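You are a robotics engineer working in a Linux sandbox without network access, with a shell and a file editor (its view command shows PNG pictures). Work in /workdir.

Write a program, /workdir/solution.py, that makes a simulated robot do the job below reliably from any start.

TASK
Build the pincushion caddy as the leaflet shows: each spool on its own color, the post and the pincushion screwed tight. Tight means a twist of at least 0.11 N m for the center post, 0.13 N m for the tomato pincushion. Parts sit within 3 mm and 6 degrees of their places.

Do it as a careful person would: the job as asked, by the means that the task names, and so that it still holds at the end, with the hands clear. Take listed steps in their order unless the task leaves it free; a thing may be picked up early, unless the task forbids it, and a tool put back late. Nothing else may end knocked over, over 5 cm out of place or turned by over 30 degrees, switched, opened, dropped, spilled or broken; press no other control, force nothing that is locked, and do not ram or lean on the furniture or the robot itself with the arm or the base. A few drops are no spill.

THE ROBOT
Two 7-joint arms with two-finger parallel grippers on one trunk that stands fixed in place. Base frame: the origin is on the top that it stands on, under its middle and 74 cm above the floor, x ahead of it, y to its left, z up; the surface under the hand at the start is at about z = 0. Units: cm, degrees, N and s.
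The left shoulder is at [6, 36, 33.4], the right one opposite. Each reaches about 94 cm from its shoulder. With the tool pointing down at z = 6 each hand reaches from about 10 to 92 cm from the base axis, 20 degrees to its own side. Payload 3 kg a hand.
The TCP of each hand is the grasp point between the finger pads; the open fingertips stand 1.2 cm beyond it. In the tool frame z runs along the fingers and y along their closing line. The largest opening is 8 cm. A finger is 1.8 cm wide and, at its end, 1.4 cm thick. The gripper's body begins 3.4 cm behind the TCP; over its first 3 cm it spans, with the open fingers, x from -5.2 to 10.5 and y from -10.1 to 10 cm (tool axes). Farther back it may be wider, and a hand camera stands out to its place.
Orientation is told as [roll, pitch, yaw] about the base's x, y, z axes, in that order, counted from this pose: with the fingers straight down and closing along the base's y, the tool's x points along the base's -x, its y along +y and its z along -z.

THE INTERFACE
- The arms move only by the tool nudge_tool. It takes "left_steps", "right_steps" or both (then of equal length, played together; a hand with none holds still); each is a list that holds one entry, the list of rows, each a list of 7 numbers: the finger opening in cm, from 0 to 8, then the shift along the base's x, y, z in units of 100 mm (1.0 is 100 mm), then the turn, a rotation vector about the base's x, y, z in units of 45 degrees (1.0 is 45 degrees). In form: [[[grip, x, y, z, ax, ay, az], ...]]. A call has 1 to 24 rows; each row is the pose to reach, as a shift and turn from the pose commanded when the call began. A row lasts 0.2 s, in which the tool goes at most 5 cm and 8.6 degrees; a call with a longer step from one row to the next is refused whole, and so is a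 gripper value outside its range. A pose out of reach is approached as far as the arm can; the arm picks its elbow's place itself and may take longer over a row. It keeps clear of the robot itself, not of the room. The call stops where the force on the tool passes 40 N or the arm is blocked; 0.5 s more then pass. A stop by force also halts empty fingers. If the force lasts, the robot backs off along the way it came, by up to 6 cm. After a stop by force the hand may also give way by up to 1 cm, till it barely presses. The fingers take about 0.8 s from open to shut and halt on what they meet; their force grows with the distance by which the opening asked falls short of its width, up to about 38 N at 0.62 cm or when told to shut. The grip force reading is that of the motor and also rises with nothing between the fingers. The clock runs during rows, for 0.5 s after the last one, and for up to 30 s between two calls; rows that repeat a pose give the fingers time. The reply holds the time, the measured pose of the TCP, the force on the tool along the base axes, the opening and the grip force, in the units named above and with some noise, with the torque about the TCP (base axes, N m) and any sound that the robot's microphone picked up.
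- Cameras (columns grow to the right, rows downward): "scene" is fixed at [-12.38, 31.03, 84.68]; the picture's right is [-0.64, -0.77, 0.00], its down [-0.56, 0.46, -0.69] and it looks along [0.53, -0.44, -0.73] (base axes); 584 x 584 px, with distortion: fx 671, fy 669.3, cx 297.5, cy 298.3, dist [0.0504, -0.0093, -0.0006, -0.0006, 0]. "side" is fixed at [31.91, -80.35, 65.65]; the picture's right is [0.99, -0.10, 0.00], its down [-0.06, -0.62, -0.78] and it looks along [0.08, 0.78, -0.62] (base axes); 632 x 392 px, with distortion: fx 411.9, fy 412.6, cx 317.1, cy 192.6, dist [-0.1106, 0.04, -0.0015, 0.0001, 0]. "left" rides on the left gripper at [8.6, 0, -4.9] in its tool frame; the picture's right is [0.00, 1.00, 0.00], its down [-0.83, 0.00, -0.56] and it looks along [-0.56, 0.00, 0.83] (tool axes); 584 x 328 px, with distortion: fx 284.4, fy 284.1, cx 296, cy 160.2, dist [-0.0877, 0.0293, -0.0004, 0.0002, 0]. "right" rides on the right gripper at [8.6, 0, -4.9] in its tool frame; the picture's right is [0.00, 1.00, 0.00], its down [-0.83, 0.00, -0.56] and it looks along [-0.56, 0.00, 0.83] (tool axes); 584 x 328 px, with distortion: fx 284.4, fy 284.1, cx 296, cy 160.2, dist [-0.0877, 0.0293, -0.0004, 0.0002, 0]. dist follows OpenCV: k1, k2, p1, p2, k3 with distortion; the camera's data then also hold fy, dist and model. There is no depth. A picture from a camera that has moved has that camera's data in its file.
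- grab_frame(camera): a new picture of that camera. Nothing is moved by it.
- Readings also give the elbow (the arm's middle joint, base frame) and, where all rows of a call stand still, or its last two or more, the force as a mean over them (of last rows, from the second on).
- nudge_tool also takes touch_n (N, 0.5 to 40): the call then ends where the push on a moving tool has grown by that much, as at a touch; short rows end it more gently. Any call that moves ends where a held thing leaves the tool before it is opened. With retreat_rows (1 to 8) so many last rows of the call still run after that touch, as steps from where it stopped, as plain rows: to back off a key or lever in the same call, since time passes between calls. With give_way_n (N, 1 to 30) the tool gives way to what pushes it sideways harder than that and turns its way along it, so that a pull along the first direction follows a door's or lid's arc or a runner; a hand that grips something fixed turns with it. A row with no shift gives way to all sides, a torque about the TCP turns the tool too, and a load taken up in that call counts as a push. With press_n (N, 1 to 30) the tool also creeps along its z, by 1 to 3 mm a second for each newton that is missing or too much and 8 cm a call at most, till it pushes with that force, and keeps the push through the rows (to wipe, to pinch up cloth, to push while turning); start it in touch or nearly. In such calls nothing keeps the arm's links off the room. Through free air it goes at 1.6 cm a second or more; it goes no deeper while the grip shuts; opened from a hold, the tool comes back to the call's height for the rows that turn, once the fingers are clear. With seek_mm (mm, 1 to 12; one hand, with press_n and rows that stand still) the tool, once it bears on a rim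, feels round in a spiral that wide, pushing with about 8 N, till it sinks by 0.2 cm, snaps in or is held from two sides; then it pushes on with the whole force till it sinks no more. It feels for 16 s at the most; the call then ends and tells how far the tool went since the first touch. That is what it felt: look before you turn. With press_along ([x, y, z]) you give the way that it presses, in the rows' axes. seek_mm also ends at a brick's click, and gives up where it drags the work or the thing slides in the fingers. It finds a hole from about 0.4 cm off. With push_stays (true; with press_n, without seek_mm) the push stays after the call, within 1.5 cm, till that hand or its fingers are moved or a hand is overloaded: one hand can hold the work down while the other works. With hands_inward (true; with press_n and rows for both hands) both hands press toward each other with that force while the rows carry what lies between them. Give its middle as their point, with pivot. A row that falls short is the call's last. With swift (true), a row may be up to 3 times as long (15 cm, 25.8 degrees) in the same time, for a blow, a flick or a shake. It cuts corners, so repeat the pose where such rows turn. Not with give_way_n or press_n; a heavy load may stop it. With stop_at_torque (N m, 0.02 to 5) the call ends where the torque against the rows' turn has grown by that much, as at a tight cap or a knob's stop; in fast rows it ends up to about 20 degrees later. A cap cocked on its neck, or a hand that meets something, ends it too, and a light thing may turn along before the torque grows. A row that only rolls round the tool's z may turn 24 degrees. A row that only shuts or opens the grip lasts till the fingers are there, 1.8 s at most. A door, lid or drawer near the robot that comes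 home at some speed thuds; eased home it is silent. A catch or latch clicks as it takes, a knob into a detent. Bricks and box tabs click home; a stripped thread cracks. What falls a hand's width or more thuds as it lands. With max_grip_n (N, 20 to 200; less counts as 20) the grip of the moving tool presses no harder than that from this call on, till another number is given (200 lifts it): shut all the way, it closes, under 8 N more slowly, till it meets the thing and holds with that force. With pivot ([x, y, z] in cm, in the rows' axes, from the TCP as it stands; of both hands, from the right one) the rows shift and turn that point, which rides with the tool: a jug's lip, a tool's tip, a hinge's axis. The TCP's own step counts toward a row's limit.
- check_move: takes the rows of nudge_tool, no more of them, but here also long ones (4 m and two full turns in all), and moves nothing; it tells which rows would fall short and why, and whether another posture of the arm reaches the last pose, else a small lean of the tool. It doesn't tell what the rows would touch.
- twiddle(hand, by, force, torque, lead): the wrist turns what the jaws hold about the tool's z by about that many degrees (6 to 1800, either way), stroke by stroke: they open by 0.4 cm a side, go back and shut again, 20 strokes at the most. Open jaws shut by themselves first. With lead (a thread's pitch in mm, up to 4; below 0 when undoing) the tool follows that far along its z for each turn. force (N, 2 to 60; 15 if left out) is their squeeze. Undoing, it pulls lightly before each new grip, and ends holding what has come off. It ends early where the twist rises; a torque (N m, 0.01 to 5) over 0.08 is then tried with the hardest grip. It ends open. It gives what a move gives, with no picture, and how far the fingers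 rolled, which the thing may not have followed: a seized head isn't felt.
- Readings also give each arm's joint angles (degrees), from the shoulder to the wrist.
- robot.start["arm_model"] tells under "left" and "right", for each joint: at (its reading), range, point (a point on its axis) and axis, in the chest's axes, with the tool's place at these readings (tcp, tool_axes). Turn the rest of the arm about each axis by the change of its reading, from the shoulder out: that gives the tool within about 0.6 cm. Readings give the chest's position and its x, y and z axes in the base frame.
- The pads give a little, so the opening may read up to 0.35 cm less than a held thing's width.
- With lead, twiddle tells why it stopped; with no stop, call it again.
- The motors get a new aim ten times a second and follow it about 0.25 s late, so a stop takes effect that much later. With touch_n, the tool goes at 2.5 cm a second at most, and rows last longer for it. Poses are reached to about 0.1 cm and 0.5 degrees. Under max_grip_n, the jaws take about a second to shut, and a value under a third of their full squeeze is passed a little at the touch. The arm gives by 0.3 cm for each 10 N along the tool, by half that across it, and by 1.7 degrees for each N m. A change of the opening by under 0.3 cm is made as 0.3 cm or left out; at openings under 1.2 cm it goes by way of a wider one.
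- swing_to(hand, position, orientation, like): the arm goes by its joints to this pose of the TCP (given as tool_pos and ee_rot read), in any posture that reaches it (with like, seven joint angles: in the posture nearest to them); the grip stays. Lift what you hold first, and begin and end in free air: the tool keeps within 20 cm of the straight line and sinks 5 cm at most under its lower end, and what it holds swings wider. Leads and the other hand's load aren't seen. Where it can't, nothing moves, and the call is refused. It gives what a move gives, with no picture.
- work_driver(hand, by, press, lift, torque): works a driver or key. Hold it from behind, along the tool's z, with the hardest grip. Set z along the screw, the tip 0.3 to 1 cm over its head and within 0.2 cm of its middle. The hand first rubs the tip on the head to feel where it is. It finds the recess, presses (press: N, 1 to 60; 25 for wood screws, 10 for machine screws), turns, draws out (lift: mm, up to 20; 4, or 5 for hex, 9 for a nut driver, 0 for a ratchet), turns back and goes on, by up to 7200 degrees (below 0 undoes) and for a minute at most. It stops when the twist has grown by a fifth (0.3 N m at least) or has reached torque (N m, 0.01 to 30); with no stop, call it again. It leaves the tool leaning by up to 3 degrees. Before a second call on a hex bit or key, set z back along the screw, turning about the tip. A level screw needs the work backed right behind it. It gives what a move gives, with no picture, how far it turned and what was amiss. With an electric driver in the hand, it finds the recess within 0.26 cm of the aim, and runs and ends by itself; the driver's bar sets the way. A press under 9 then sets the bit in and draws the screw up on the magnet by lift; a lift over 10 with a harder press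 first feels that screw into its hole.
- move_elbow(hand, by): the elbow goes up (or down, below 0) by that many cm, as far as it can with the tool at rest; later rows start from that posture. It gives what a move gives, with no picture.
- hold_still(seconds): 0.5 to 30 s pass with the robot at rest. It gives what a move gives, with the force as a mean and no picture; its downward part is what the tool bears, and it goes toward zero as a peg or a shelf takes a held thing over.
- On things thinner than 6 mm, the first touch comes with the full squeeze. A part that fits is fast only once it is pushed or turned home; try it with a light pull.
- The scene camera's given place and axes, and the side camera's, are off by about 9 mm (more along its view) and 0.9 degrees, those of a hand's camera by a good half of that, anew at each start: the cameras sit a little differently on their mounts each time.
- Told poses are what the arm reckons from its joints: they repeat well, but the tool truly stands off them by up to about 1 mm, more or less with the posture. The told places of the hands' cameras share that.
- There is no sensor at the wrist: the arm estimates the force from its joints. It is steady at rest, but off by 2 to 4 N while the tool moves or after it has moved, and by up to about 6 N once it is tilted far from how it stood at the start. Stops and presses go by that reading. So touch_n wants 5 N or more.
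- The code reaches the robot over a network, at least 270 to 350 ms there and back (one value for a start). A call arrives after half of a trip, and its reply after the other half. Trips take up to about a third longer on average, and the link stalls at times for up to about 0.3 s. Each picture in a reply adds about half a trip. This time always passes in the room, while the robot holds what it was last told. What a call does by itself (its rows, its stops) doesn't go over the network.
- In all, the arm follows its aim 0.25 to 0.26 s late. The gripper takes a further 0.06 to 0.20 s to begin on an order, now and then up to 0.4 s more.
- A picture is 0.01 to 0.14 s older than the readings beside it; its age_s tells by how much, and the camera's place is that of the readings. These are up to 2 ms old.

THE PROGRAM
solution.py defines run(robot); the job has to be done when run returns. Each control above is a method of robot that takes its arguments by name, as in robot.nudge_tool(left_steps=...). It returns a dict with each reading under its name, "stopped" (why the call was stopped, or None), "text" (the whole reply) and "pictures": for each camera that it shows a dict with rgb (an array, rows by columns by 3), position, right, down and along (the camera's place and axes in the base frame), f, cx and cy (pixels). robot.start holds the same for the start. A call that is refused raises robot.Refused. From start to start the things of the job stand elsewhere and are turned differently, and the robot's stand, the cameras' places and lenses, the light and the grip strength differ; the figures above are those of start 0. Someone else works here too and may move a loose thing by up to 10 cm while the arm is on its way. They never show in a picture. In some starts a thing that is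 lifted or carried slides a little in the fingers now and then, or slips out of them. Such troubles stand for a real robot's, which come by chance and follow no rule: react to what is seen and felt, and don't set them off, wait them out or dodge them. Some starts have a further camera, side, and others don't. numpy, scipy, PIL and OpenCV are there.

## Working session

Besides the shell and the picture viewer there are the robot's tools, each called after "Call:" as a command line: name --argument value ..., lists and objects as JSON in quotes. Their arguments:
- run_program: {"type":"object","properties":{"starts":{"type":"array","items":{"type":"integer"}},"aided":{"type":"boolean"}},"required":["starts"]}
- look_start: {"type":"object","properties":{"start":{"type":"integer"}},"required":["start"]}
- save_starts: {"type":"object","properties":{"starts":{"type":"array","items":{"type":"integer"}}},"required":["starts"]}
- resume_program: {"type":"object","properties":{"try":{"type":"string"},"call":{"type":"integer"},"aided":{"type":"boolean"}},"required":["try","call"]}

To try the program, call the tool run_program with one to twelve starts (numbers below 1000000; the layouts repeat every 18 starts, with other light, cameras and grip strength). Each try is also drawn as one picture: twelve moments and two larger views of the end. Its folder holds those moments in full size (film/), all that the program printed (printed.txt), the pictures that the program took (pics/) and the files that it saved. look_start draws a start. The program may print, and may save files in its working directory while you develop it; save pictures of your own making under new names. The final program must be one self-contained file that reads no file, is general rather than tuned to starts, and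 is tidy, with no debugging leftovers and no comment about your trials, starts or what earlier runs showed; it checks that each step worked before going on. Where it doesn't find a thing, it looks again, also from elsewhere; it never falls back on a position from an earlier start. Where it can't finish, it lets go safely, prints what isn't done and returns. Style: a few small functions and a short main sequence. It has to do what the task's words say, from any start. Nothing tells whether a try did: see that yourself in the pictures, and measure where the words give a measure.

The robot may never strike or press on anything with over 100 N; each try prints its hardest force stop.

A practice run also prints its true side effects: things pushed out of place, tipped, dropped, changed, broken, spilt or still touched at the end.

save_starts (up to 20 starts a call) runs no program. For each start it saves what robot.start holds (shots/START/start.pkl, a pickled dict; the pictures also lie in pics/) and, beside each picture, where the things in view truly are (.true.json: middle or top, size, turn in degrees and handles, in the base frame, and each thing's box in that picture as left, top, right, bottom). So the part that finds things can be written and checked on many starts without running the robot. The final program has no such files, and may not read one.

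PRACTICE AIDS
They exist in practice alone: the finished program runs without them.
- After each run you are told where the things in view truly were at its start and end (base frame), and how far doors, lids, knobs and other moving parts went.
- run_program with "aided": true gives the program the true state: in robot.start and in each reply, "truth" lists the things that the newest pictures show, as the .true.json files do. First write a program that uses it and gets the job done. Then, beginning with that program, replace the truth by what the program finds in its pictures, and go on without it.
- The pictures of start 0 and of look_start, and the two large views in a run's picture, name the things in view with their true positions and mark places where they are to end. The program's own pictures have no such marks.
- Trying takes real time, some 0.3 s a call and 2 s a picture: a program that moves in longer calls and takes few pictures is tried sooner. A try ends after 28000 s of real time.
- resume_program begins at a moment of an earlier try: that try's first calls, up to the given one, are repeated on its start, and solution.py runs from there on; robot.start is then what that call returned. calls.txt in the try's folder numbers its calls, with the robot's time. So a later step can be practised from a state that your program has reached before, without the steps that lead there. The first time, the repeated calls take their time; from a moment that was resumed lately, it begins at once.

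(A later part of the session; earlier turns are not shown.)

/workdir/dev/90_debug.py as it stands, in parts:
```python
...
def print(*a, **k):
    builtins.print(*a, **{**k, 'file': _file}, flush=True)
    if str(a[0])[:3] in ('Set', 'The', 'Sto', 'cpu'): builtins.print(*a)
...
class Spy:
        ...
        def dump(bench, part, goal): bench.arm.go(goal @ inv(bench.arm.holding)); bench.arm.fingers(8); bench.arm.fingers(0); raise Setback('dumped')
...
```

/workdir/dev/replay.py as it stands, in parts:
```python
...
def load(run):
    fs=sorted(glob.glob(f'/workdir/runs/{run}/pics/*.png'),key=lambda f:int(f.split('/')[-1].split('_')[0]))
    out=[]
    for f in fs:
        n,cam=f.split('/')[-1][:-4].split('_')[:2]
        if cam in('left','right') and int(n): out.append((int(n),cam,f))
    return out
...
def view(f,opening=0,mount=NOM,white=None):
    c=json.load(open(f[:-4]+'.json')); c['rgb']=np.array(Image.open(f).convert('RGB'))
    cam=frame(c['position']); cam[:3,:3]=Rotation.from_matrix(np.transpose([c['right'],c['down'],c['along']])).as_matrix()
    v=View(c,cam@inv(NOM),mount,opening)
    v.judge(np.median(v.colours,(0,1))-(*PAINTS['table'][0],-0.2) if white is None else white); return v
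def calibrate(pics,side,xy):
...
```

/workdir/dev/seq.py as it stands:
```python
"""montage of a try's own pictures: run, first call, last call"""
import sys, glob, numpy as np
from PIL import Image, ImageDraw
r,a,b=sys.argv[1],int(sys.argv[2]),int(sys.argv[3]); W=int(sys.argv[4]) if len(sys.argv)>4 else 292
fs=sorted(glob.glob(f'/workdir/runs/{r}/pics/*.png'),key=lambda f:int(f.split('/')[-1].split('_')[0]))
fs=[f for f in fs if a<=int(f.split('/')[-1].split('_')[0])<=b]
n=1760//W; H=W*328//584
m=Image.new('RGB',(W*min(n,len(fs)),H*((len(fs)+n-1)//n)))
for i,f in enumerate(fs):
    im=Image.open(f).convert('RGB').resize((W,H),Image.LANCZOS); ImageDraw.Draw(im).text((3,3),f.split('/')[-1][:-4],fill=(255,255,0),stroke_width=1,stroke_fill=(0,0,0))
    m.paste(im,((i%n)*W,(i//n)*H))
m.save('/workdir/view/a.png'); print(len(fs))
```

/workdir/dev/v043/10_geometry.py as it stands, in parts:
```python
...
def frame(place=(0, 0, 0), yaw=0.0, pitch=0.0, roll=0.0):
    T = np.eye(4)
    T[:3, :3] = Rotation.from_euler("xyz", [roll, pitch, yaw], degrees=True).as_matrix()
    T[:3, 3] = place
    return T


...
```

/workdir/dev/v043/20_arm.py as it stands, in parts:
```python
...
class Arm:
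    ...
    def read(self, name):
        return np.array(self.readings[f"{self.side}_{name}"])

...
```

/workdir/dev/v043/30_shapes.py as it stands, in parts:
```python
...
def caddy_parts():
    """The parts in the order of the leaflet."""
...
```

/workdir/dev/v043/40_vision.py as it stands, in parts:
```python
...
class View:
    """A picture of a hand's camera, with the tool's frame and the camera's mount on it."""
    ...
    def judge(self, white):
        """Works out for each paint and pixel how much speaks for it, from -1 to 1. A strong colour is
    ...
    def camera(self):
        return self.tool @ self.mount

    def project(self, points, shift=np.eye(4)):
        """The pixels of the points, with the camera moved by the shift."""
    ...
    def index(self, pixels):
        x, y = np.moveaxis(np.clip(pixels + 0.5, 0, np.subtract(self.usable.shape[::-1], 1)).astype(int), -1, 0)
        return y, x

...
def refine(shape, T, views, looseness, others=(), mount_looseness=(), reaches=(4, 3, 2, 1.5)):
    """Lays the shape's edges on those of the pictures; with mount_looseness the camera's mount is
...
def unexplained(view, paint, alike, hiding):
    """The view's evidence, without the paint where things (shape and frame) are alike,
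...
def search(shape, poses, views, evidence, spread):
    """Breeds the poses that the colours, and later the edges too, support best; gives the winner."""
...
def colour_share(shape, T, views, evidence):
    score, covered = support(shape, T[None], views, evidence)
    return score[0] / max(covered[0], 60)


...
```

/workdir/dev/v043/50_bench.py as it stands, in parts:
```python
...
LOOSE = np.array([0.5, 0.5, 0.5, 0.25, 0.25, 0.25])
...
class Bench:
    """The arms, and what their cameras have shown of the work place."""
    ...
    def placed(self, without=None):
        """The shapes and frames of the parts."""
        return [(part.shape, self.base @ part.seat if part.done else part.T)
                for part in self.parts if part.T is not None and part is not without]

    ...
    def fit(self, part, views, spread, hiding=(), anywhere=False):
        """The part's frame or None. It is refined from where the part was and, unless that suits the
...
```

View /workdir/view/a.png

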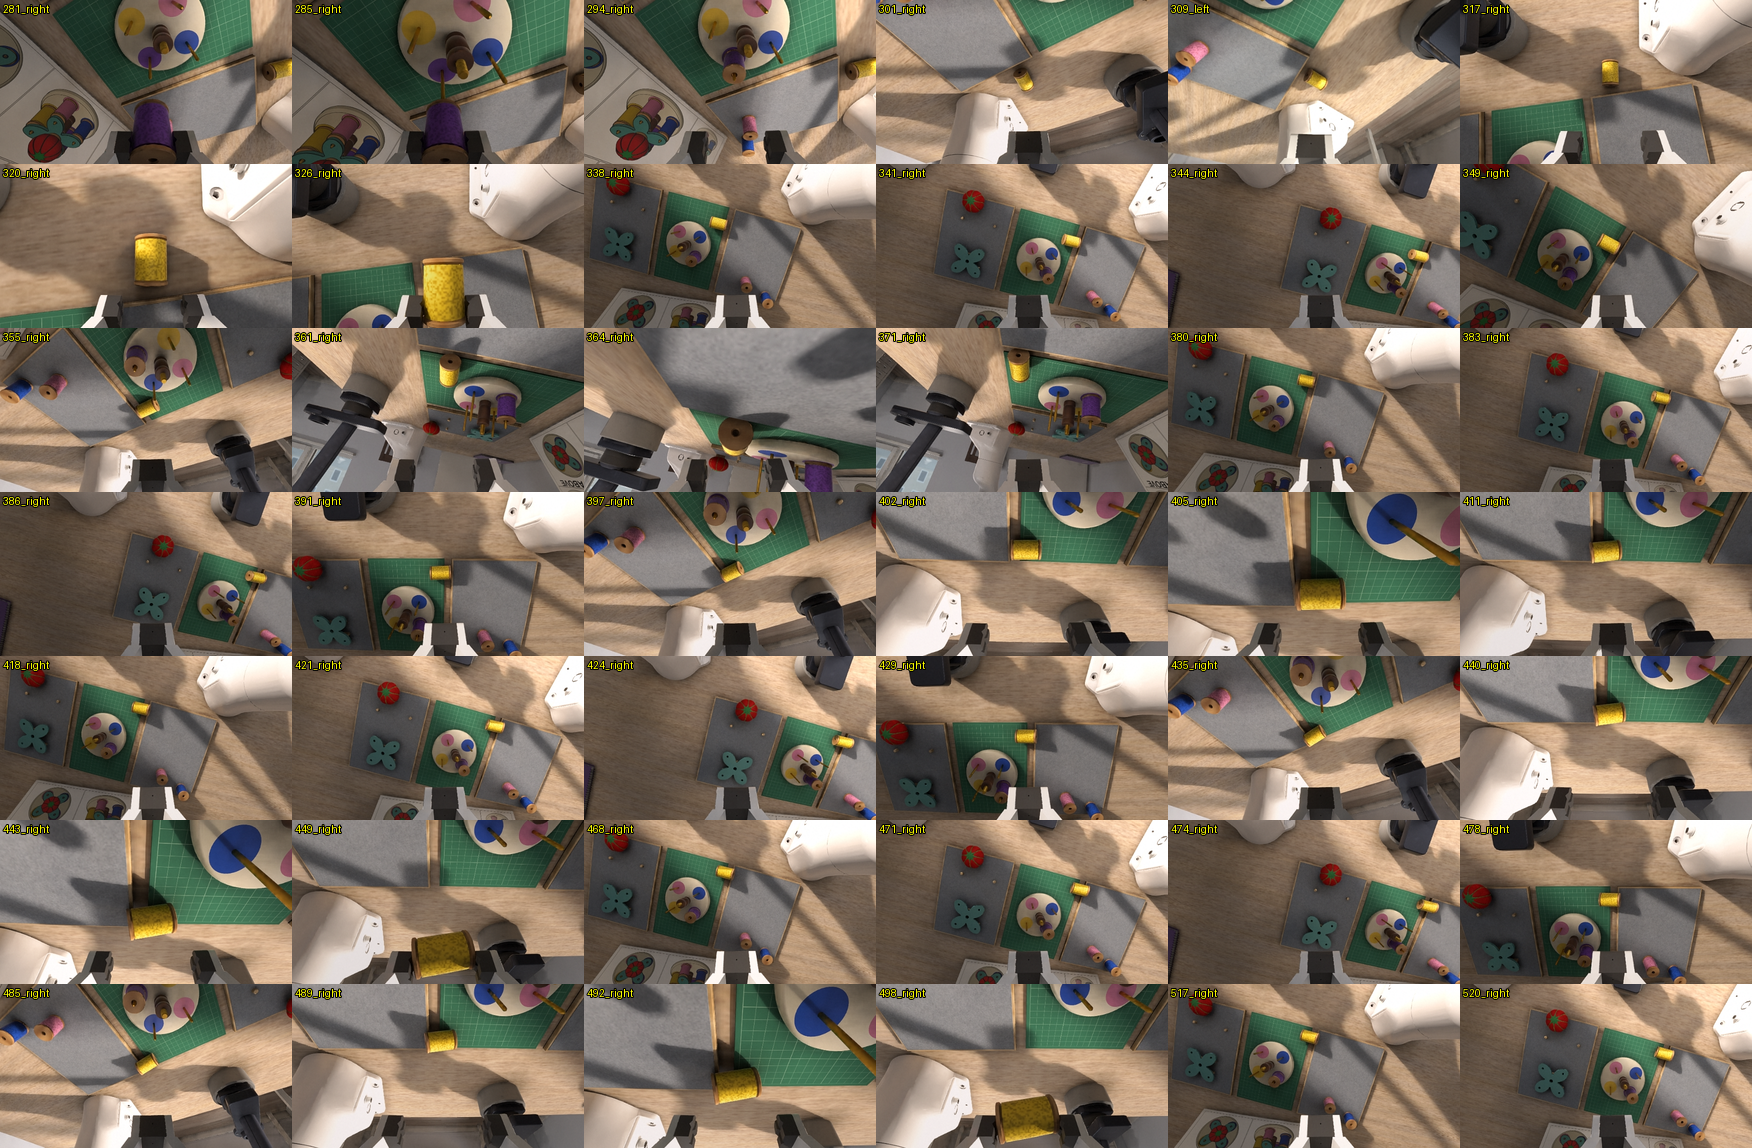

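```bash
cd /workdir; python3 dev/seq.py 043_start164 521 800 292
```

```text
55
```

View /workdir/view/a.png

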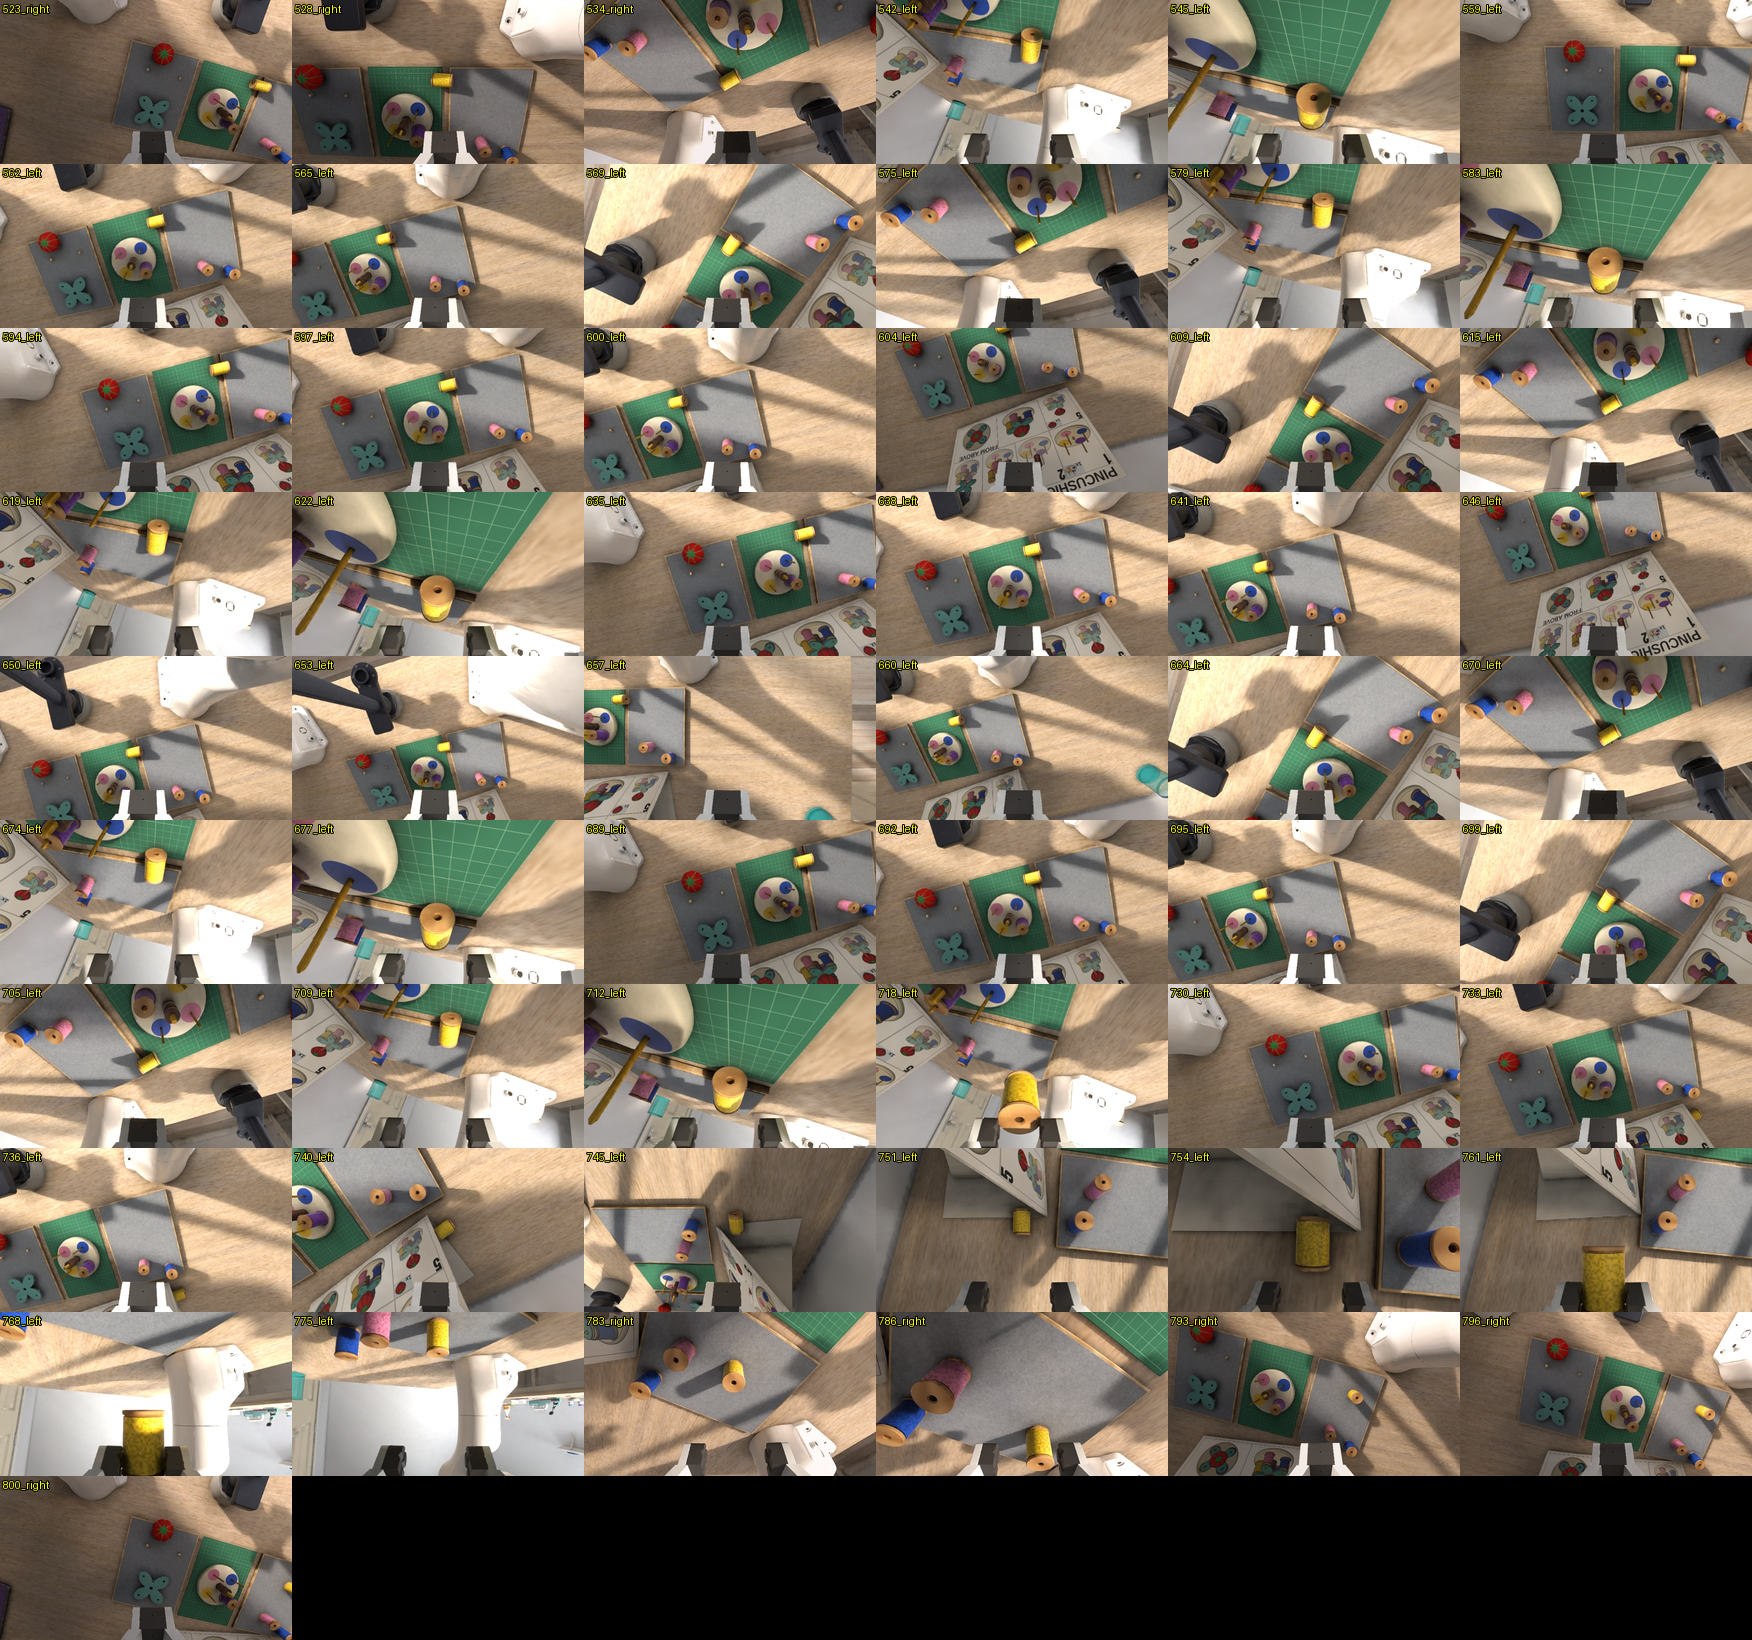

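```bash
cd /workdir; ls -t dev/*.py | head -40; cat runs/043_start164/pics/583_left.json; cat dev/ends.py; cat dev/90_debug.py
```

```text
dev/solution_043.py
dev/t_off2.py
dev/30_shapes.py
dev/40_vision.py
dev/t_model.py
dev/t_px.py
dev/t_gone.py
dev/t_146.py
dev/t_155.py
dev/solution_040.py
dev/50_bench.py
dev/t_hold.py
dev/t_edge.py
dev/t_post.py
dev/t_plate.py
dev/solution_037.py
dev/t_shs.py
dev/t_sh.py
dev/60_work.py
dev/t_keep.py
dev/t_17.py
dev/90_debug.py
dev/t_r5.py
dev/t_r4.py
dev/t_r3.py
dev/t_r2.py
dev/t_r1.py
dev/replay.py
dev/seq.py
dev/ends.py
dev/20_arm.py
dev/10_geometry.py
dev/t_mc2.py
dev/t_x.py
dev/t_mc.py
dev/t_mcshow.py
dev/exp8.py
dev/exp7.py
dev/t_plan.py
dev/ed.py
{"position": [17.33, 1.09, 6.09], "right": [-0.982, 0.0166, -0.1878], "down": [-0.1619, 0.4368, 0.8849], "along": [0.0967, 0.8994, -0.4263], "f": 284.4, "cx": 296.0, "cy": 160.2, "fy": 284.1, "dist": [-0.0877, 0.0293, -0.0004, 0.0002, 0], "model": "radial", "age_s": 0.049}"""the program's own pictures of the bare base and of the end, with the pins numbered"""
import sys, glob, json, numpy as np, cv2
from PIL import Image, ImageDraw
def proj(c,p):
    p=np.array(p,float)-c['position']; z=p@c['along']
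    return c['cx']+c['f']*(p@c['right'])/z, c['cy']+c['f']*(p@c['down'])/z, z
def tile(f,x,y,z,tag):
    c=json.load(open(f[:-4]+'.json')); u,v,d=proj(c,(x,y,z)); h=c['f']*7.5/d
    im=Image.open(f).convert('RGB').crop([int(t) for t in (u-h,v-h,u+h,v+h)]).resize((260,260),Image.LANCZOS)
    dr=ImageDraw.Draw(im); dr.text((3,3),tag,fill=(255,255,0))
    for k,(a,b) in enumerate(((1,1),(-1,1),(-1,-1),(1,-1))):
        p=proj(c,(x+a*4.6,y+b*4.6,1.7)); q=((p[0]-u+h)*130/h,(p[1]-v+h)*130/h)
        dr.text(q,str(k+1),fill=(255,255,255),font_size=20,anchor='mm',stroke_width=2,stroke_fill=(0,0,0))
    return np.array(im)
rows=[]
for a in sys.argv[1:]:
    r,x,y=a.split(','); x,y=float(x),float(y)
    fs=[f for f in sorted(glob.glob(f'/workdir/runs/{r}/pics/*.png'),key=lambda f:int(f.split('/')[-1].split('_')[0])) if 'left' in f[-10:] or 'right' in f[-10:]]
    def good(f):
        c=json.load(open(f[:-4]+'.json')); u,v,d=proj(c,(x,y,3)); return 120<u<460 and 40<v<290 and 0<d<32
    g=[f for f in fs if good(f)]
    rows.append(np.hstack([tile(f,x,y,3,r[4:]+' '+f.split('/')[-1][:-4]) for f in (g[1],g[-9],g[-8],g[-7],g[-5],g[-1])]))
Image.fromarray(np.vstack(rows)).save('/workdir/view/a.png')


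# ---- debugging hooks
import pickle, time, traceback
np.set_printoptions(suppress=True, precision=2, linewidth=190)
import builtins
_file = open('debug.txt', 'w')
def print(*a, **k):
    builtins.print(*a, **{**k, 'file': _file}, flush=True)
    if str(a[0])[:3] in ('Set', 'The', 'Sto', 'cpu'): builtins.print(*a)
LOG = []; STATE = dict(truth=[], n=0)
def tilt_of(T): return np.degrees(np.arccos(np.clip(T[2, 2], -1, 1)))
def p6(T): return f"{T[:3,3].round(2)} tilt {tilt_of(T):.1f}"
def now(): return STATE['bench'].arm.readings['time_s']
_share, _refine = colour_share, refine
def colour_share(*a, **k):
    r = _share(*a, **k); STATE.setdefault('q', []).append(f"{STATE.get('fit', 0):.2f}/{r:.2f}"); return r
def refine(*a, **k):
    r = _refine(*a, **k); STATE['fit'] = r[1]; return r
def report(self, part, views, before, T, held, parts):
    STATE['n'] += 1; tag = f"  [{STATE['n']} {now():.0f}s] {'held' if held else 'find' if len(views) == 1 else 'map'} {part.name[:6]}"
    R = T if T is not None else before; t = None
    if R is not None and len(views) == 1:
        key = part.name.split()[-1]; tr = [t for t in STATE['truth'] if key in t['name']]
        t = min(tr, key=lambda t: norm(t['centre'] - R[:3, 3])) if tr else None
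    err = f"err {(R[:3,3] - t['centre']) @ views[0].tool[:3,:3]}/{t['tilt']}" if t else ''
    moved = f"moved {(T - before)[:3,3] @ views[0].tool[:3,:3]}" if before is not None and T is not None and len(views) == 1 else ''
    print(tag, 'NONE' if T is None else p6(T), *STATE['q'], err, moved)
    if len(views) == 1 or T is None:
        v = views[-1]
        LOG.append(dict(n=STATE['n'], part=part.name, held=held, pic=v.picture, tool=v.tool, mount=v.mount, opening=v.opening, white=self.arm.white, T=R, before=before, base=self.base, truth=t, leaflet=self.leaflet, parts=parts))
def snapshot(self): return [(None if p.T is None else p.T.copy(), p.done, p.seat) for p in self.parts]
_fit, _find = Bench.fit, Bench.find
def fit(self, part, views, spread, *a):
    before = part.T; STATE['q'] = []
    T = _fit(self, part, views, spread, *a)
    if spread[:3].min() < 0.1: report(self, part, views, before, T, True, snapshot(self))
    return T
def find(self, part, views, anywhere=False):
    before = part.T; parts = snapshot(self)
    try: _find(self, part, views, anywhere)
    finally: report(self, part, views, before, part.T, False, parts)
Bench.fit, Bench.find = fit, find
_go = Arm.go
def go(self, goal, step=2.0, **k):
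    r = _go(self, goal, step, **k)
    if r > 0.35 and step > 1 and self.tool[2, 3] < 38: print(f"     go left {r:.2f} at {self.tool[:3,3]} F {self.read('contact_force')} q {np.degrees(self.joints).round()}", (self.readings['stopped'] or '')[:70])
    return r
Arm.go = go
_vinit = View.__init__
def vinit(self, picture, *a): _vinit(self, picture, *a); self.picture = picture
View.__init__ = vinit
_follow = Bench.follow_base
def follow(self, views):
    b = self.base
    try: _follow(self, views)
    finally:
        if STATE['fit'] < 0.8 or norm((b - self.base)[:3, 3]) > 0.1: print(f"     base {self.base[:3,3]} yaw {np.degrees(np.arctan2(self.base[1,0], self.base[0,0])):.1f} fit {STATE['fit']:.2f}")
Bench.follow_base = follow
_cal = Bench.calibrate
def cal(self, arm):
    m = arm.mount; r = _cal(self, arm); print(arm.side, 'mount', (inv(m) @ arm.mount)[:3, 3], 'fit', round(STATE['fit'], 2), 'base', self.base[:3, 3], 'leaflet', self.leaflet[:3, 3], len(r)); return r
Bench.calibrate = cal
_binit = Bench.__init__
class Spy:
    def __init__(s, r): s.r = r
    def __getattr__(s, n):
        f = getattr(s.r, n)
        if n != 'grab_frame': return f
        def g(**k):
            r = f(**k); STATE['truth'] = r.get('truth', []); return r
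        return g
def binit(self, robot): _binit(self, Spy(robot)); STATE['bench'] = self
Bench.__init__ = binit
_carry = carry
def carry(bench, part, option, put):
    k = [i for i, g in enumerate(part.grips) if g is option[2]][0]
    print(f"carry {part.name} {put.__name__} {option[1].side} grip {k} cost {option[0]:.1f} to {p6(option[5])}"); return _carry(bench, part, option, put)
_lower = lower
def lower(bench, part, goal, height):
    f = bench.arm.read('contact_force'); r = _lower(bench, part, goal, height); print(f"     lower to {height:.2f}: left {r:.2f} dF {bench.arm.read('contact_force') - f}", (bench.arm.readings['stopped'] or '')[:40]); return r
_stroke = stroke
def stroke(arm, part, angle, **k):
    r = _stroke(arm, part, angle, **k); print(f"{angle}:{np.inf if r == STOP_TWIST else r:.2f}", end=' '); return r
_shut = shut_on
def shut_on(arm, part, width, force):
    try: _shut(arm, part, width, force)
    finally:
        if force == LIGHT_GRIP: print('     width', arm.read('gripper_width'), arm.read('grip_force'))
CHAOS = 0
_travel = Bench.travel
def travel(self, arm, posture, without=None):
    rng = STATE.setdefault('rng', np.random.default_rng(int(1000 * arm.tool[0, 3]) % 9973))
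    if without is not None and not self.setbacks and rng.random() < CHAOS:
        u = rng.random()
        with contextlib.suppress(NoWay): _travel(self, arm, arm.joints * (1 - u) + u * posture, without)
        arm.fingers(8); arm.fingers(0); raise Setback(f"chaos at {arm.tool[:3, 3].round()}")
    _travel(self, arm, posture, without)
Bench.travel = travel
_shove = shove
def shove(bench, part):
    print('Setback: shove', p6(part.T), end=' '); print(_shove(bench, part))
FORCE = False
_advance = advance
def advance(bench, part):
    first = FORCE and not STATE.get(part.name); STATE[part.name] = True
    if first and part.name == 'pincushion' and tilt_of(part.T) < 5:
        option = plan(bench, part, part.grips[4:5], np.array([raised(T, 4.5) for T in free_spots(bench, part, -112)]))
        def dump(bench, part, goal): bench.arm.go(goal @ inv(bench.arm.holding)); bench.arm.fingers(8); bench.arm.fingers(0); raise Setback('dumped')
        if option: carry(bench, part, option, dump)
    if first and 20 < tilt_of(part.T) < 160:
        bench.inspect(part); shove(bench, part); raise Setback('shoved')
    _advance(bench, part)
_run = run
def run(robot):
    t0 = time.process_time()
    try: _run(robot)
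    except Exception: print('The crash', traceback.format_exc())
    pickle.dump(LOG, open('log.pkl', 'wb'))
    print('cpu', round(time.process_time() - t0), 'robot', now())
```

```bash
cd /workdir; cat dev/replay.py; cat dev/t_146.py; cat dev/t_show.py; cat dev/t_hold.py
```

```text
import sys, glob, json, numpy as np
sys.path.insert(0,'/workdir')
from PIL import Image
import importlib, solution as S
from solution import *
np.set_printoptions(suppress=True, precision=2, linewidth=190)
def load(run):
    fs=sorted(glob.glob(f'/workdir/runs/{run}/pics/*.png'),key=lambda f:int(f.split('/')[-1].split('_')[0]))
    out=[]
    for f in fs:
        n,cam=f.split('/')[-1][:-4].split('_')[:2]
        if cam in('left','right') and int(n): out.append((int(n),cam,f))
    return out
NOM=np.eye(4); NOM[:3,:3]=np.transpose([[0,1,0],[-0.83,0,-0.56],[-0.56,0,0.83]]); NOM[:3,:3]=Rotation.from_matrix(NOM[:3,:3]).as_matrix(); NOM[:3,3]=(8.6,0,-4.9)
def view(f,opening=0,mount=NOM,white=None):
    c=json.load(open(f[:-4]+'.json')); c['rgb']=np.array(Image.open(f).convert('RGB'))
    cam=frame(c['position']); cam[:3,:3]=Rotation.from_matrix(np.transpose([c['right'],c['down'],c['along']])).as_matrix()
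    v=View(c,cam@inv(NOM),mount,opening)
    v.judge(np.median(v.colours,(0,1))-(*PAINTS['table'][0],-0.2) if white is None else white); return v
def calibrate(pics,side,xy):
    p=[f for n,c,f in pics if c==side][:9]
    vs=[view(f) for f in p]; far,near=vs[:5],vs[5:]
    base=frame((*xy,1.7))
    for views,reaches in((far,(12,8,4)),(far+near,(16,12,8,5,3,2,1.5))):
        for v in views: v.mount=far[0].mount
        base,fit=refine(BASE,base,views,FLAT,(),(0.1,)*3+(0.003,)*3,reaches)
    cream=apply(base,[frame((0,0,0),yaw)[:3,0]*r for yaw in(0,90,180,270) for r in(2,3,4,5)])
    white=np.median(np.vstack([v.sample(v.colours,v.project(cream)) for v in near]),0)
    return base,far[0].mount,white,fit
def seated(base):
    parts=caddy_parts()
    for p in parts:
        if p.paint in THREADS: p.seat=PINS[dict(purple=0,blue=1,pink=2,yellow=3)[p.paint]]@along_z(p.seat[2,3])
        p.T=base@p.seat
    return parts
import sys; sys.path.insert(0,'/workdir/dev')
from replay import *
run='041_start146'; pics=load(run)
base,mount,white,fit=calibrate(pics,'right',(27,6)); print(fit,white)
sp=caddy_parts()[2]
F=lambda n,o=0:view([f for k,c,f in pics if k==n][0],o,mount,white)
H=None
for n in (324,331,396,463,527):
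    v=F(n,3); v.usable=v.inside; ev=[unexplained(v,'yellow',[],[])]
    if H is None:
        H=inv(v.tool)@max((refine(sp.shape,search(sp.shape,(v.tool@inv(g[1]))[None],[v],ev,LOOSE*.3),[v],LOOSE) for g in sp.grips[:16]),key=lambda r:r[1])[0]; print(H)
    closing=np.abs(H[1,:3]); spread=np.r_[0.52-0.5*closing,0.005+0.2*closing]
    for k in range(3):
        U=v.tool@H if not k else search(sp.shape,(v.tool@H)[None],[v],ev,spread)
        U,ft=refine(sp.shape,U,[v],spread*sp.freedom)
        print(n,k,'fit %.2f share %.2f'%(ft,colour_share(sp.shape,U,[v],ev)),(inv(v.tool)@U)[:3,3])
    print('   colour',np.median(v.colours[200:260,280:320],(0,1))-white,PAINTS['yellow'],np.median(v.rgb[200:260,280:320],(0,1)))
v=F(355)
for name,(x,y) in dict(table_shade=(60,200),table_sun=(400,60),felt_shade=(215,160),felt_sun=(455,235)).items(): print(name,np.median(v.colours[y-5:y+5,x-5:x+5],(0,1))-white)
run='042_start155'; pics=load(run)
base,mount,white,fit=calibrate(pics,'left',(22,1))
for n,(x,y) in ((581,(290,210)),(858,(290,290)),(854,(290,290)),(944,(290,290))):
    v=F(n); print(n,np.median(v.colours[y-20:y+20,x-30:x+30],(0,1))-white,np.median(v.rgb[y-20:y+20,x-30:x+30],(0,1)),PAINTS['red'])
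v=F(858); print('table shade',np.median(v.colours[60:100,350:450],(0,1))-white); v=F(854); print('table sun',np.median(v.colours[160:200,450:500],(0,1))-white, PAINTS['table'])
import pickle,sys,cv2,numpy as np,glob
def logs():
    return {int(f.split('start')[1].split('/')[0]):f for f in ['runs/015_start14/log.pkl']+glob.glob('runs/016_*/log.pkl')+glob.glob('runs/017_*/log.pkl')}
if __name__=='__main__':
    d=pickle.load(open(logs()[int(sys.argv[1])],'rb'))
    ims=[e['pic']['rgb'][:,:,::-1] for e in d['log'][:9]]
    cv2.imwrite('view/a.png',np.vstack([np.hstack(ims[k:k+3]) for k in (0,3,6)]))
    for t in d['truth'].values(): print({k:v for k,v in t.items() if k!='box'})
    print({k:(v if k!='rgb' else 0) for k,v in d['log'][0]['pic'].items()})
# held parts, with the prior put off by a slide: how often the fit finds the logged pose again
import sys,pickle,glob,types,collections
src=sys.argv[1]; only=sys.argv[2] if len(sys.argv)>2 else ''
for f in ('10_geometry','20_arm','30_shapes','40_vision','50_bench','60_work'): exec(open(f'/workdir/{src}/{f}.py').read())
np.set_printoptions(suppress=True,precision=2,linewidth=190)
class Rb: start=pickle.load(open('/workdir/shots/13/start.pkl','rb'))
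rng=np.random.default_rng(1); R=collections.defaultdict(list)
b=Bench(Rb); TOM=tomato_shape()
for f in sorted(glob.glob('/workdir/runs/03[3-6]*/log.pkl')):
    for e in pickle.load(open(f,'rb')):
        if not e['held'] or only not in e['part'] or e['truth'] is None: continue
        if norm(e['T'][:3,3]-e['truth']['centre'])>0.3: continue
        b.base,b.leaflet=e['base'],e['leaflet']
        for p,(T,d,s) in zip(b.parts,e['parts']): p.T,p.done,p.seat=T,d,s
        part=[p for p in b.parts if p.name==e['part']][0]
        v=View(e['pic'],e['tool'],e['mount'],e['opening']); v.judge(e['white']); v.usable=v.inside
        H=inv(e['tool'])@e['T']; closing=np.abs(H[1,:3])
        top=H[2,2]**2>0.95 and H[2,2]<0 or abs(H[2,2])>0.975
        if 'pinc' in e['part']:
            ev=[unexplained(v,'red',[],[])]
            sh=[TOM.moved(frame(yaw=y)) for y in range(0,45,5)]
            part.shape=max(sh,key=lambda s:refine(s,e['T'],[v],np.full(6,1e-4),reaches=(2,))[1])
        if 'spool' in e['part'] and rng.random()<0.4: continue
        for slide in (0,0.4,0.9):
            down=e['tool'][:3,:3].T@-UP; down[1]=0
            part.T=e['tool']@frame(-slide*down/norm(down))@frame(H[:3,3],pitch=slide*rng.normal()*4)@frame(-H[:3,3])@H
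            T=b.fit(part,[v],np.r_[0.52-0.5*closing,0.005+0.2*closing])
            ang=np.inf if T is None else np.degrees(np.arccos(min(1,abs(T[:3,2]@e['T'][:3,2]))))
            R[e['part'].split()[-1],'top' if top else 'lean',slide].append((np.inf if T is None else norm((T-e['T'])[:3,3]),ang))
for k in sorted(R):
    r=np.array(R[k]); print(k,len(r),'none',np.isinf(r[:,0]).sum(),'wrong',(np.isfinite(r[:,0])&((r[:,0]>0.12)|(r[:,1]>2))).sum(),'median',np.median(r,0))
```

```bash
cd /workdir; export OMP_NUM_THREADS=1 OPENBLAS_NUM_THREADS=1; cat > dev/t_164.py <<'EOF'
import sys,pickle; sys.path.insert(0,'/workdir/dev')
from replay import *
run='043_start164'; pics=load(run)
cal={s:calibrate(pics,s,(27,6)) for s in ('left','right')}
for s in cal: print(s,cal[s][3],cal[s][2],cal[s][0][:3,3])
pickle.dump(cal,open('/tmp/cal164.pkl','wb'))
def F(n,o=0):
    k,c,f=[p for p in pics if p[0]==n][0]; return view(f,o,cal[c][1],cal[c][2])
sp=caddy_parts()[2]
def tl(T): return np.degrees(np.arcsin(T[2,2]))
for ns in ((391,397,402,405),(429,435,440,443),(478,485,489,492),(528,534,542,545),(569,575,579,583),(609,615,619,622),(664,670,674,677),(699,705,709,712)):
    vs=[F(n,4.3) for n in ns]; ev=[unexplained(v,'yellow',[],[]) for v in vs]
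    T=search(sp.shape,np.array([frame((19,14,2.2),y,90) for y in range(0,180,10)]),vs,ev,LOOSE*2)
    T,ft=refine(sp.shape,T,vs,LOOSE*sp.freedom)
    print(ns,T[:3,3],'axis',T[:3,2],'tilt %.1f fit %.2f'%(tl(T),ft),'shares',np.array([colour_share(sp.shape,T,[v],[e]) for v,e in zip(vs,ev)]))
    for n,v,e in zip(ns,vs,ev):
        U,ft=refine(sp.shape,T,[v],LOOSE*sp.freedom)
        u,w=v.index(v.project(T[None,:3,3]))
        print('   ',n,(U-T)[:3,3],'tilt %.1f fit %.2f'%(tl(U),ft),'col',v.colours[u[0],w[0]]-cal['left' if n>540 and n not in(575,615,670,705) else 'right'][2],v.rgb[u[0],w[0]])
EOF
python3 dev/t_164.py
```

```text
left 0.9819489833069769 [ 0.07 -0.14  4.89] [26.95  5.92  1.7 ]
right 0.9797902459310774 [ 0.1  -0.15  4.84] [27.07  6.12  1.7 ]
(391, 397, 402, 405) [17.36 13.72  1.75] axis [-0.04  1.    0.02] tilt 1.1 fit 0.75 shares [0.79 0.73 0.73 0.72]
    391 [-0.02  0.07  0.05] tilt 4.2 fit 0.85 col [ 0.1  -1.04  0.1 ] [225 180  43]
    397 [ 0.12 -0.03  0.01] tilt -0.2 fit 0.93 col [ 0.15 -1.14 -0.27] [165 126  27]
    402 [0.05 0.06 0.1 ] tilt 4.1 fit 0.91 col [ 0.13 -1.07 -0.14] [189 148  41]
    405 [-0.03 -0.04  0.05] tilt 0.7 fit 0.82 col [ 0.14 -0.98 -0.59] [109  83  19]
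(429, 435, 440, 443) [17.21 14.36  2.12] axis [-0.03  0.98  0.2 ] tilt 11.6 fit 0.74 shares [0.73 0.56 0.47 0.7 ]
    429 [ 0.07  0.03 -0.31] tilt 10.7 fit 0.86 col [ 0.07 -0.98  0.22] [253 213  67]
    435 [ 0.13 -0.06  0.06] tilt 11.1 fit 0.87 col [ 0.14 -1.18 -0.04] [211 164  34]
    440 [0.07 0.03 0.08] tilt 11.9 fit 0.79 col [ 0.14 -1.2  -0.06] [209 162  34]
    443 [ 0.02 -0.02  0.07] tilt 11.8 fit 0.82 col [ 0.14 -1.04 -0.47] [127  97  22]
(478, 485, 489, 492) [17.15 14.48  2.14] axis [-0.01  0.98  0.21] tilt 12.3 fit 0.76 shares [0.7  0.52 0.62 0.69]
    478 [ 0.1  -0.04 -0.43] tilt 7.3 fit 0.78 col [ 0.08 -1.05  0.17] [243 201  53]
    485 [ 0.09 -0.06  0.03] tilt 11.5 fit 0.84 col [ 0.13 -1.16  0.01] [220 171  36]
    489 [0.05 0.03 0.07] tilt 12.2 fit 0.77 col [ 0.14 -1.23 -0.19] [183 141  26]
    492 [ 0.03 -0.01  0.06] tilt 12.4 fit 0.77 col [ 0.13 -1.05 -0.52] [119  92  19]
(528, 534, 542, 545) [17.1  14.57  2.04] axis [0.02 0.98 0.18] tilt 10.3 fit 0.68 shares [0.73 0.52 0.43 0.46]
    528 [ 0.11 -0.04 -0.35] tilt 6.9 fit 0.86 col [ 0.08 -1.03  0.17] [248 206  60]
    534 [ 0.16 -0.05  0.15] tilt 11.7 fit 0.85 col [ 0.13 -1.2  -0.06] [207 161  31]
    542 [-0.04 -0.22  0.15] tilt 11.6 fit 0.89 col [-0.01 -1.05  0.23] [242 223  53]
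    545 [-0.05 -0.17  0.1 ] tilt 11.8 fit 0.79 col [ 0.25 -0.39 -0.09] [168 118  64]
(569, 575, 579, 583) [18.29 14.57  2.18] axis [0.02 0.98 0.22] tilt 12.5 fit 0.79 shares [0.2  0.36 0.47 0.64]
    569 [-0.06  0.02  0.05] tilt 12.8 fit 0.82 col [-0.07 -0.59  0.45] [255 255 119]
    575 [ 0.13 -0.1   0.19] tilt 12.1 fit 0.78 col [ 0.12 -1.19 -0.02] [211 166  33]
    579 [-0.   -0.04  0.05] tilt 12.4 fit 0.86 col [-0.07 -0.8   0.38] [255 254  92]
    583 [ 0.01  0.02 -0.01] tilt 12.4 fit 0.74 col [ 0.2  -0.33  0.29] [236 177 106]
(609, 615, 619, 622) [18.29 14.57  2.17] axis [0.02 0.98 0.22] tilt 12.5 fit 0.78 shares [0.26 0.44 0.44 0.66]
    609 [-0.03  0.01  0.03] tilt 12.7 fit 0.79 col [-0.07 -0.73  0.41] [255 255 100]
    615 [ 0.05 -0.08  0.14] tilt 12.2 fit 0.82 col [ 0.12 -1.22 -0.07] [205 163  33]
    619 [ 0.01 -0.03  0.06] tilt 12.3 fit 0.89 col [-0.07 -0.71  0.41] [255 255 104]
    622 [ 0.01  0.01 -0.01] tilt 12.3 fit 0.76 col [ 0.2  -0.33  0.28] [235 177 105]
(664, 670, 674, 677) [18.45 14.67  2.18] axis [0.   0.97 0.23] tilt 13.0 fit 0.79 shares [0.12 0.39 0.3  0.65]
    664 [-0.05  0.02  0.08] tilt 12.8 fit 0.88 col [-0.07 -0.57  0.46] [255 255 124]
    670 [ 0.08 -0.1   0.16] tilt 12.6 fit 0.78 col [ 0.13 -1.19 -0.07] [208 164  38]
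    674 [-0.02 -0.05  0.06] tilt 12.7 fit 0.87 col [-0.08 -0.65  0.43] [255 255 112]
    677 [ 0.02  0.01 -0.01] tilt 12.9 fit 0.77 col [ 0.2  -0.33  0.33] [248 185 111]
(699, 705, 709, 712) [18.45 14.66  2.18] axis [0.   0.97 0.22] tilt 12.8 fit 0.80 shares [0.18 0.36 0.41 0.63]
    699 [-0.06  0.03  0.02] tilt 13.4 fit 0.77 col [-0.07 -0.67  0.43] [255 255 110]
    705 [ 0.06 -0.07  0.12] tilt 12.5 fit 0.81 col [ 0.12 -1.23 -0.06] [206 161  31]
    709 [-0.02 -0.05  0.05] tilt 12.7 fit 0.90 col [-0.07 -0.65  0.44] [255 255 112]
    712 [ 0.02  0.01 -0.  ] tilt 12.8 fit 0.74 col [ 0.2  -0.33  0.25] [228 171 103]
```

```bash
cd /workdir; export OMP_NUM_THREADS=1 OPENBLAS_NUM_THREADS=1; ls runs/*/log.pkl | wc -l; cat > dev/t_tilt.py <<'EOF'
# lying parts: the tilt as it is fitted, before it is levelled
import sys,pickle,glob
src='dev'
for f in ('10_geometry','20_arm','30_shapes','40_vision','50_bench','60_work'): exec(open(f'/workdir/{src}/{f}.py').read())
np.set_printoptions(suppress=True,precision=2,linewidth=190)
class Rb: start=pickle.load(open('/workdir/shots/13/start.pkl','rb'))
b=Bench(Rb); R=[]
for f in sorted(glob.glob('/workdir/runs/03[0-9]*/log.pkl')):
    try: L=pickle.load(open(f,'rb'))
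    except Exception: continue
    for e in L:
        if 'parts' not in e or e['held'] or e['truth'] is None or e['before'] is None or not ('spool' in e['part'] or 'post' in e['part']): continue
        t=e['truth']
        if abs(t['tilt']-90)>30 or norm(e['before'][:3,3]-t['centre'])>1.5: continue
        b.base,b.leaflet=e['base'],e['leaflet']
        for p,(T,d,s) in zip(b.parts,e['parts']): p.T,p.done,p.seat=T,d,s
        part=[p for p in b.parts if p.name==e['part']][0]; part.T=e['before']
        v=View(e['pic'],e['tool'],e['mount'],e['opening']); v.judge(e['white'])
        T=b.fit(part,[v],LOOSE,b.placed(part))
        if T is None: print(f[14:26],e['n'],e['part'],'NONE'); continue
        ray=v.camera[:3,3]-T[:3,3]
        print(f[14:26],e['n'],e['part'][:6],'true %.0f fitted %.1f'%(abs(t['tilt']-90),abs(np.degrees(np.arcsin(T[2,2])))),'dist %.0f elev %.0f'%(norm(ray),np.degrees(np.arcsin(ray[2]/norm(ray)))),'raw err',T[:3,3]-t['centre'],'final err',None if e['T'] is None else e['T'][:3,3]-t['centre'],flush=True)
EOF
timeout 550 python3 dev/t_tilt.py > /tmp/tilt.txt; wc -l /tmp/tilt.txt; head -150 /tmp/tilt.txt
```

```text
50
0 /tmp/tilt.txtTraceback (most recent call last):
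  File "/workdir/dev/t_tilt.py", line 12, in <module>
    if 'parts' not in e or e['held'] or e['truth'] is None or e['before'] is None or not ('spool' in e['part'] or 'post' in e['part']): continue
       ^^^^^^^^^^^^^^^^
ValueError: The truth value of an array with more than one element is ambiguous. Use a.any() or a.all()
```

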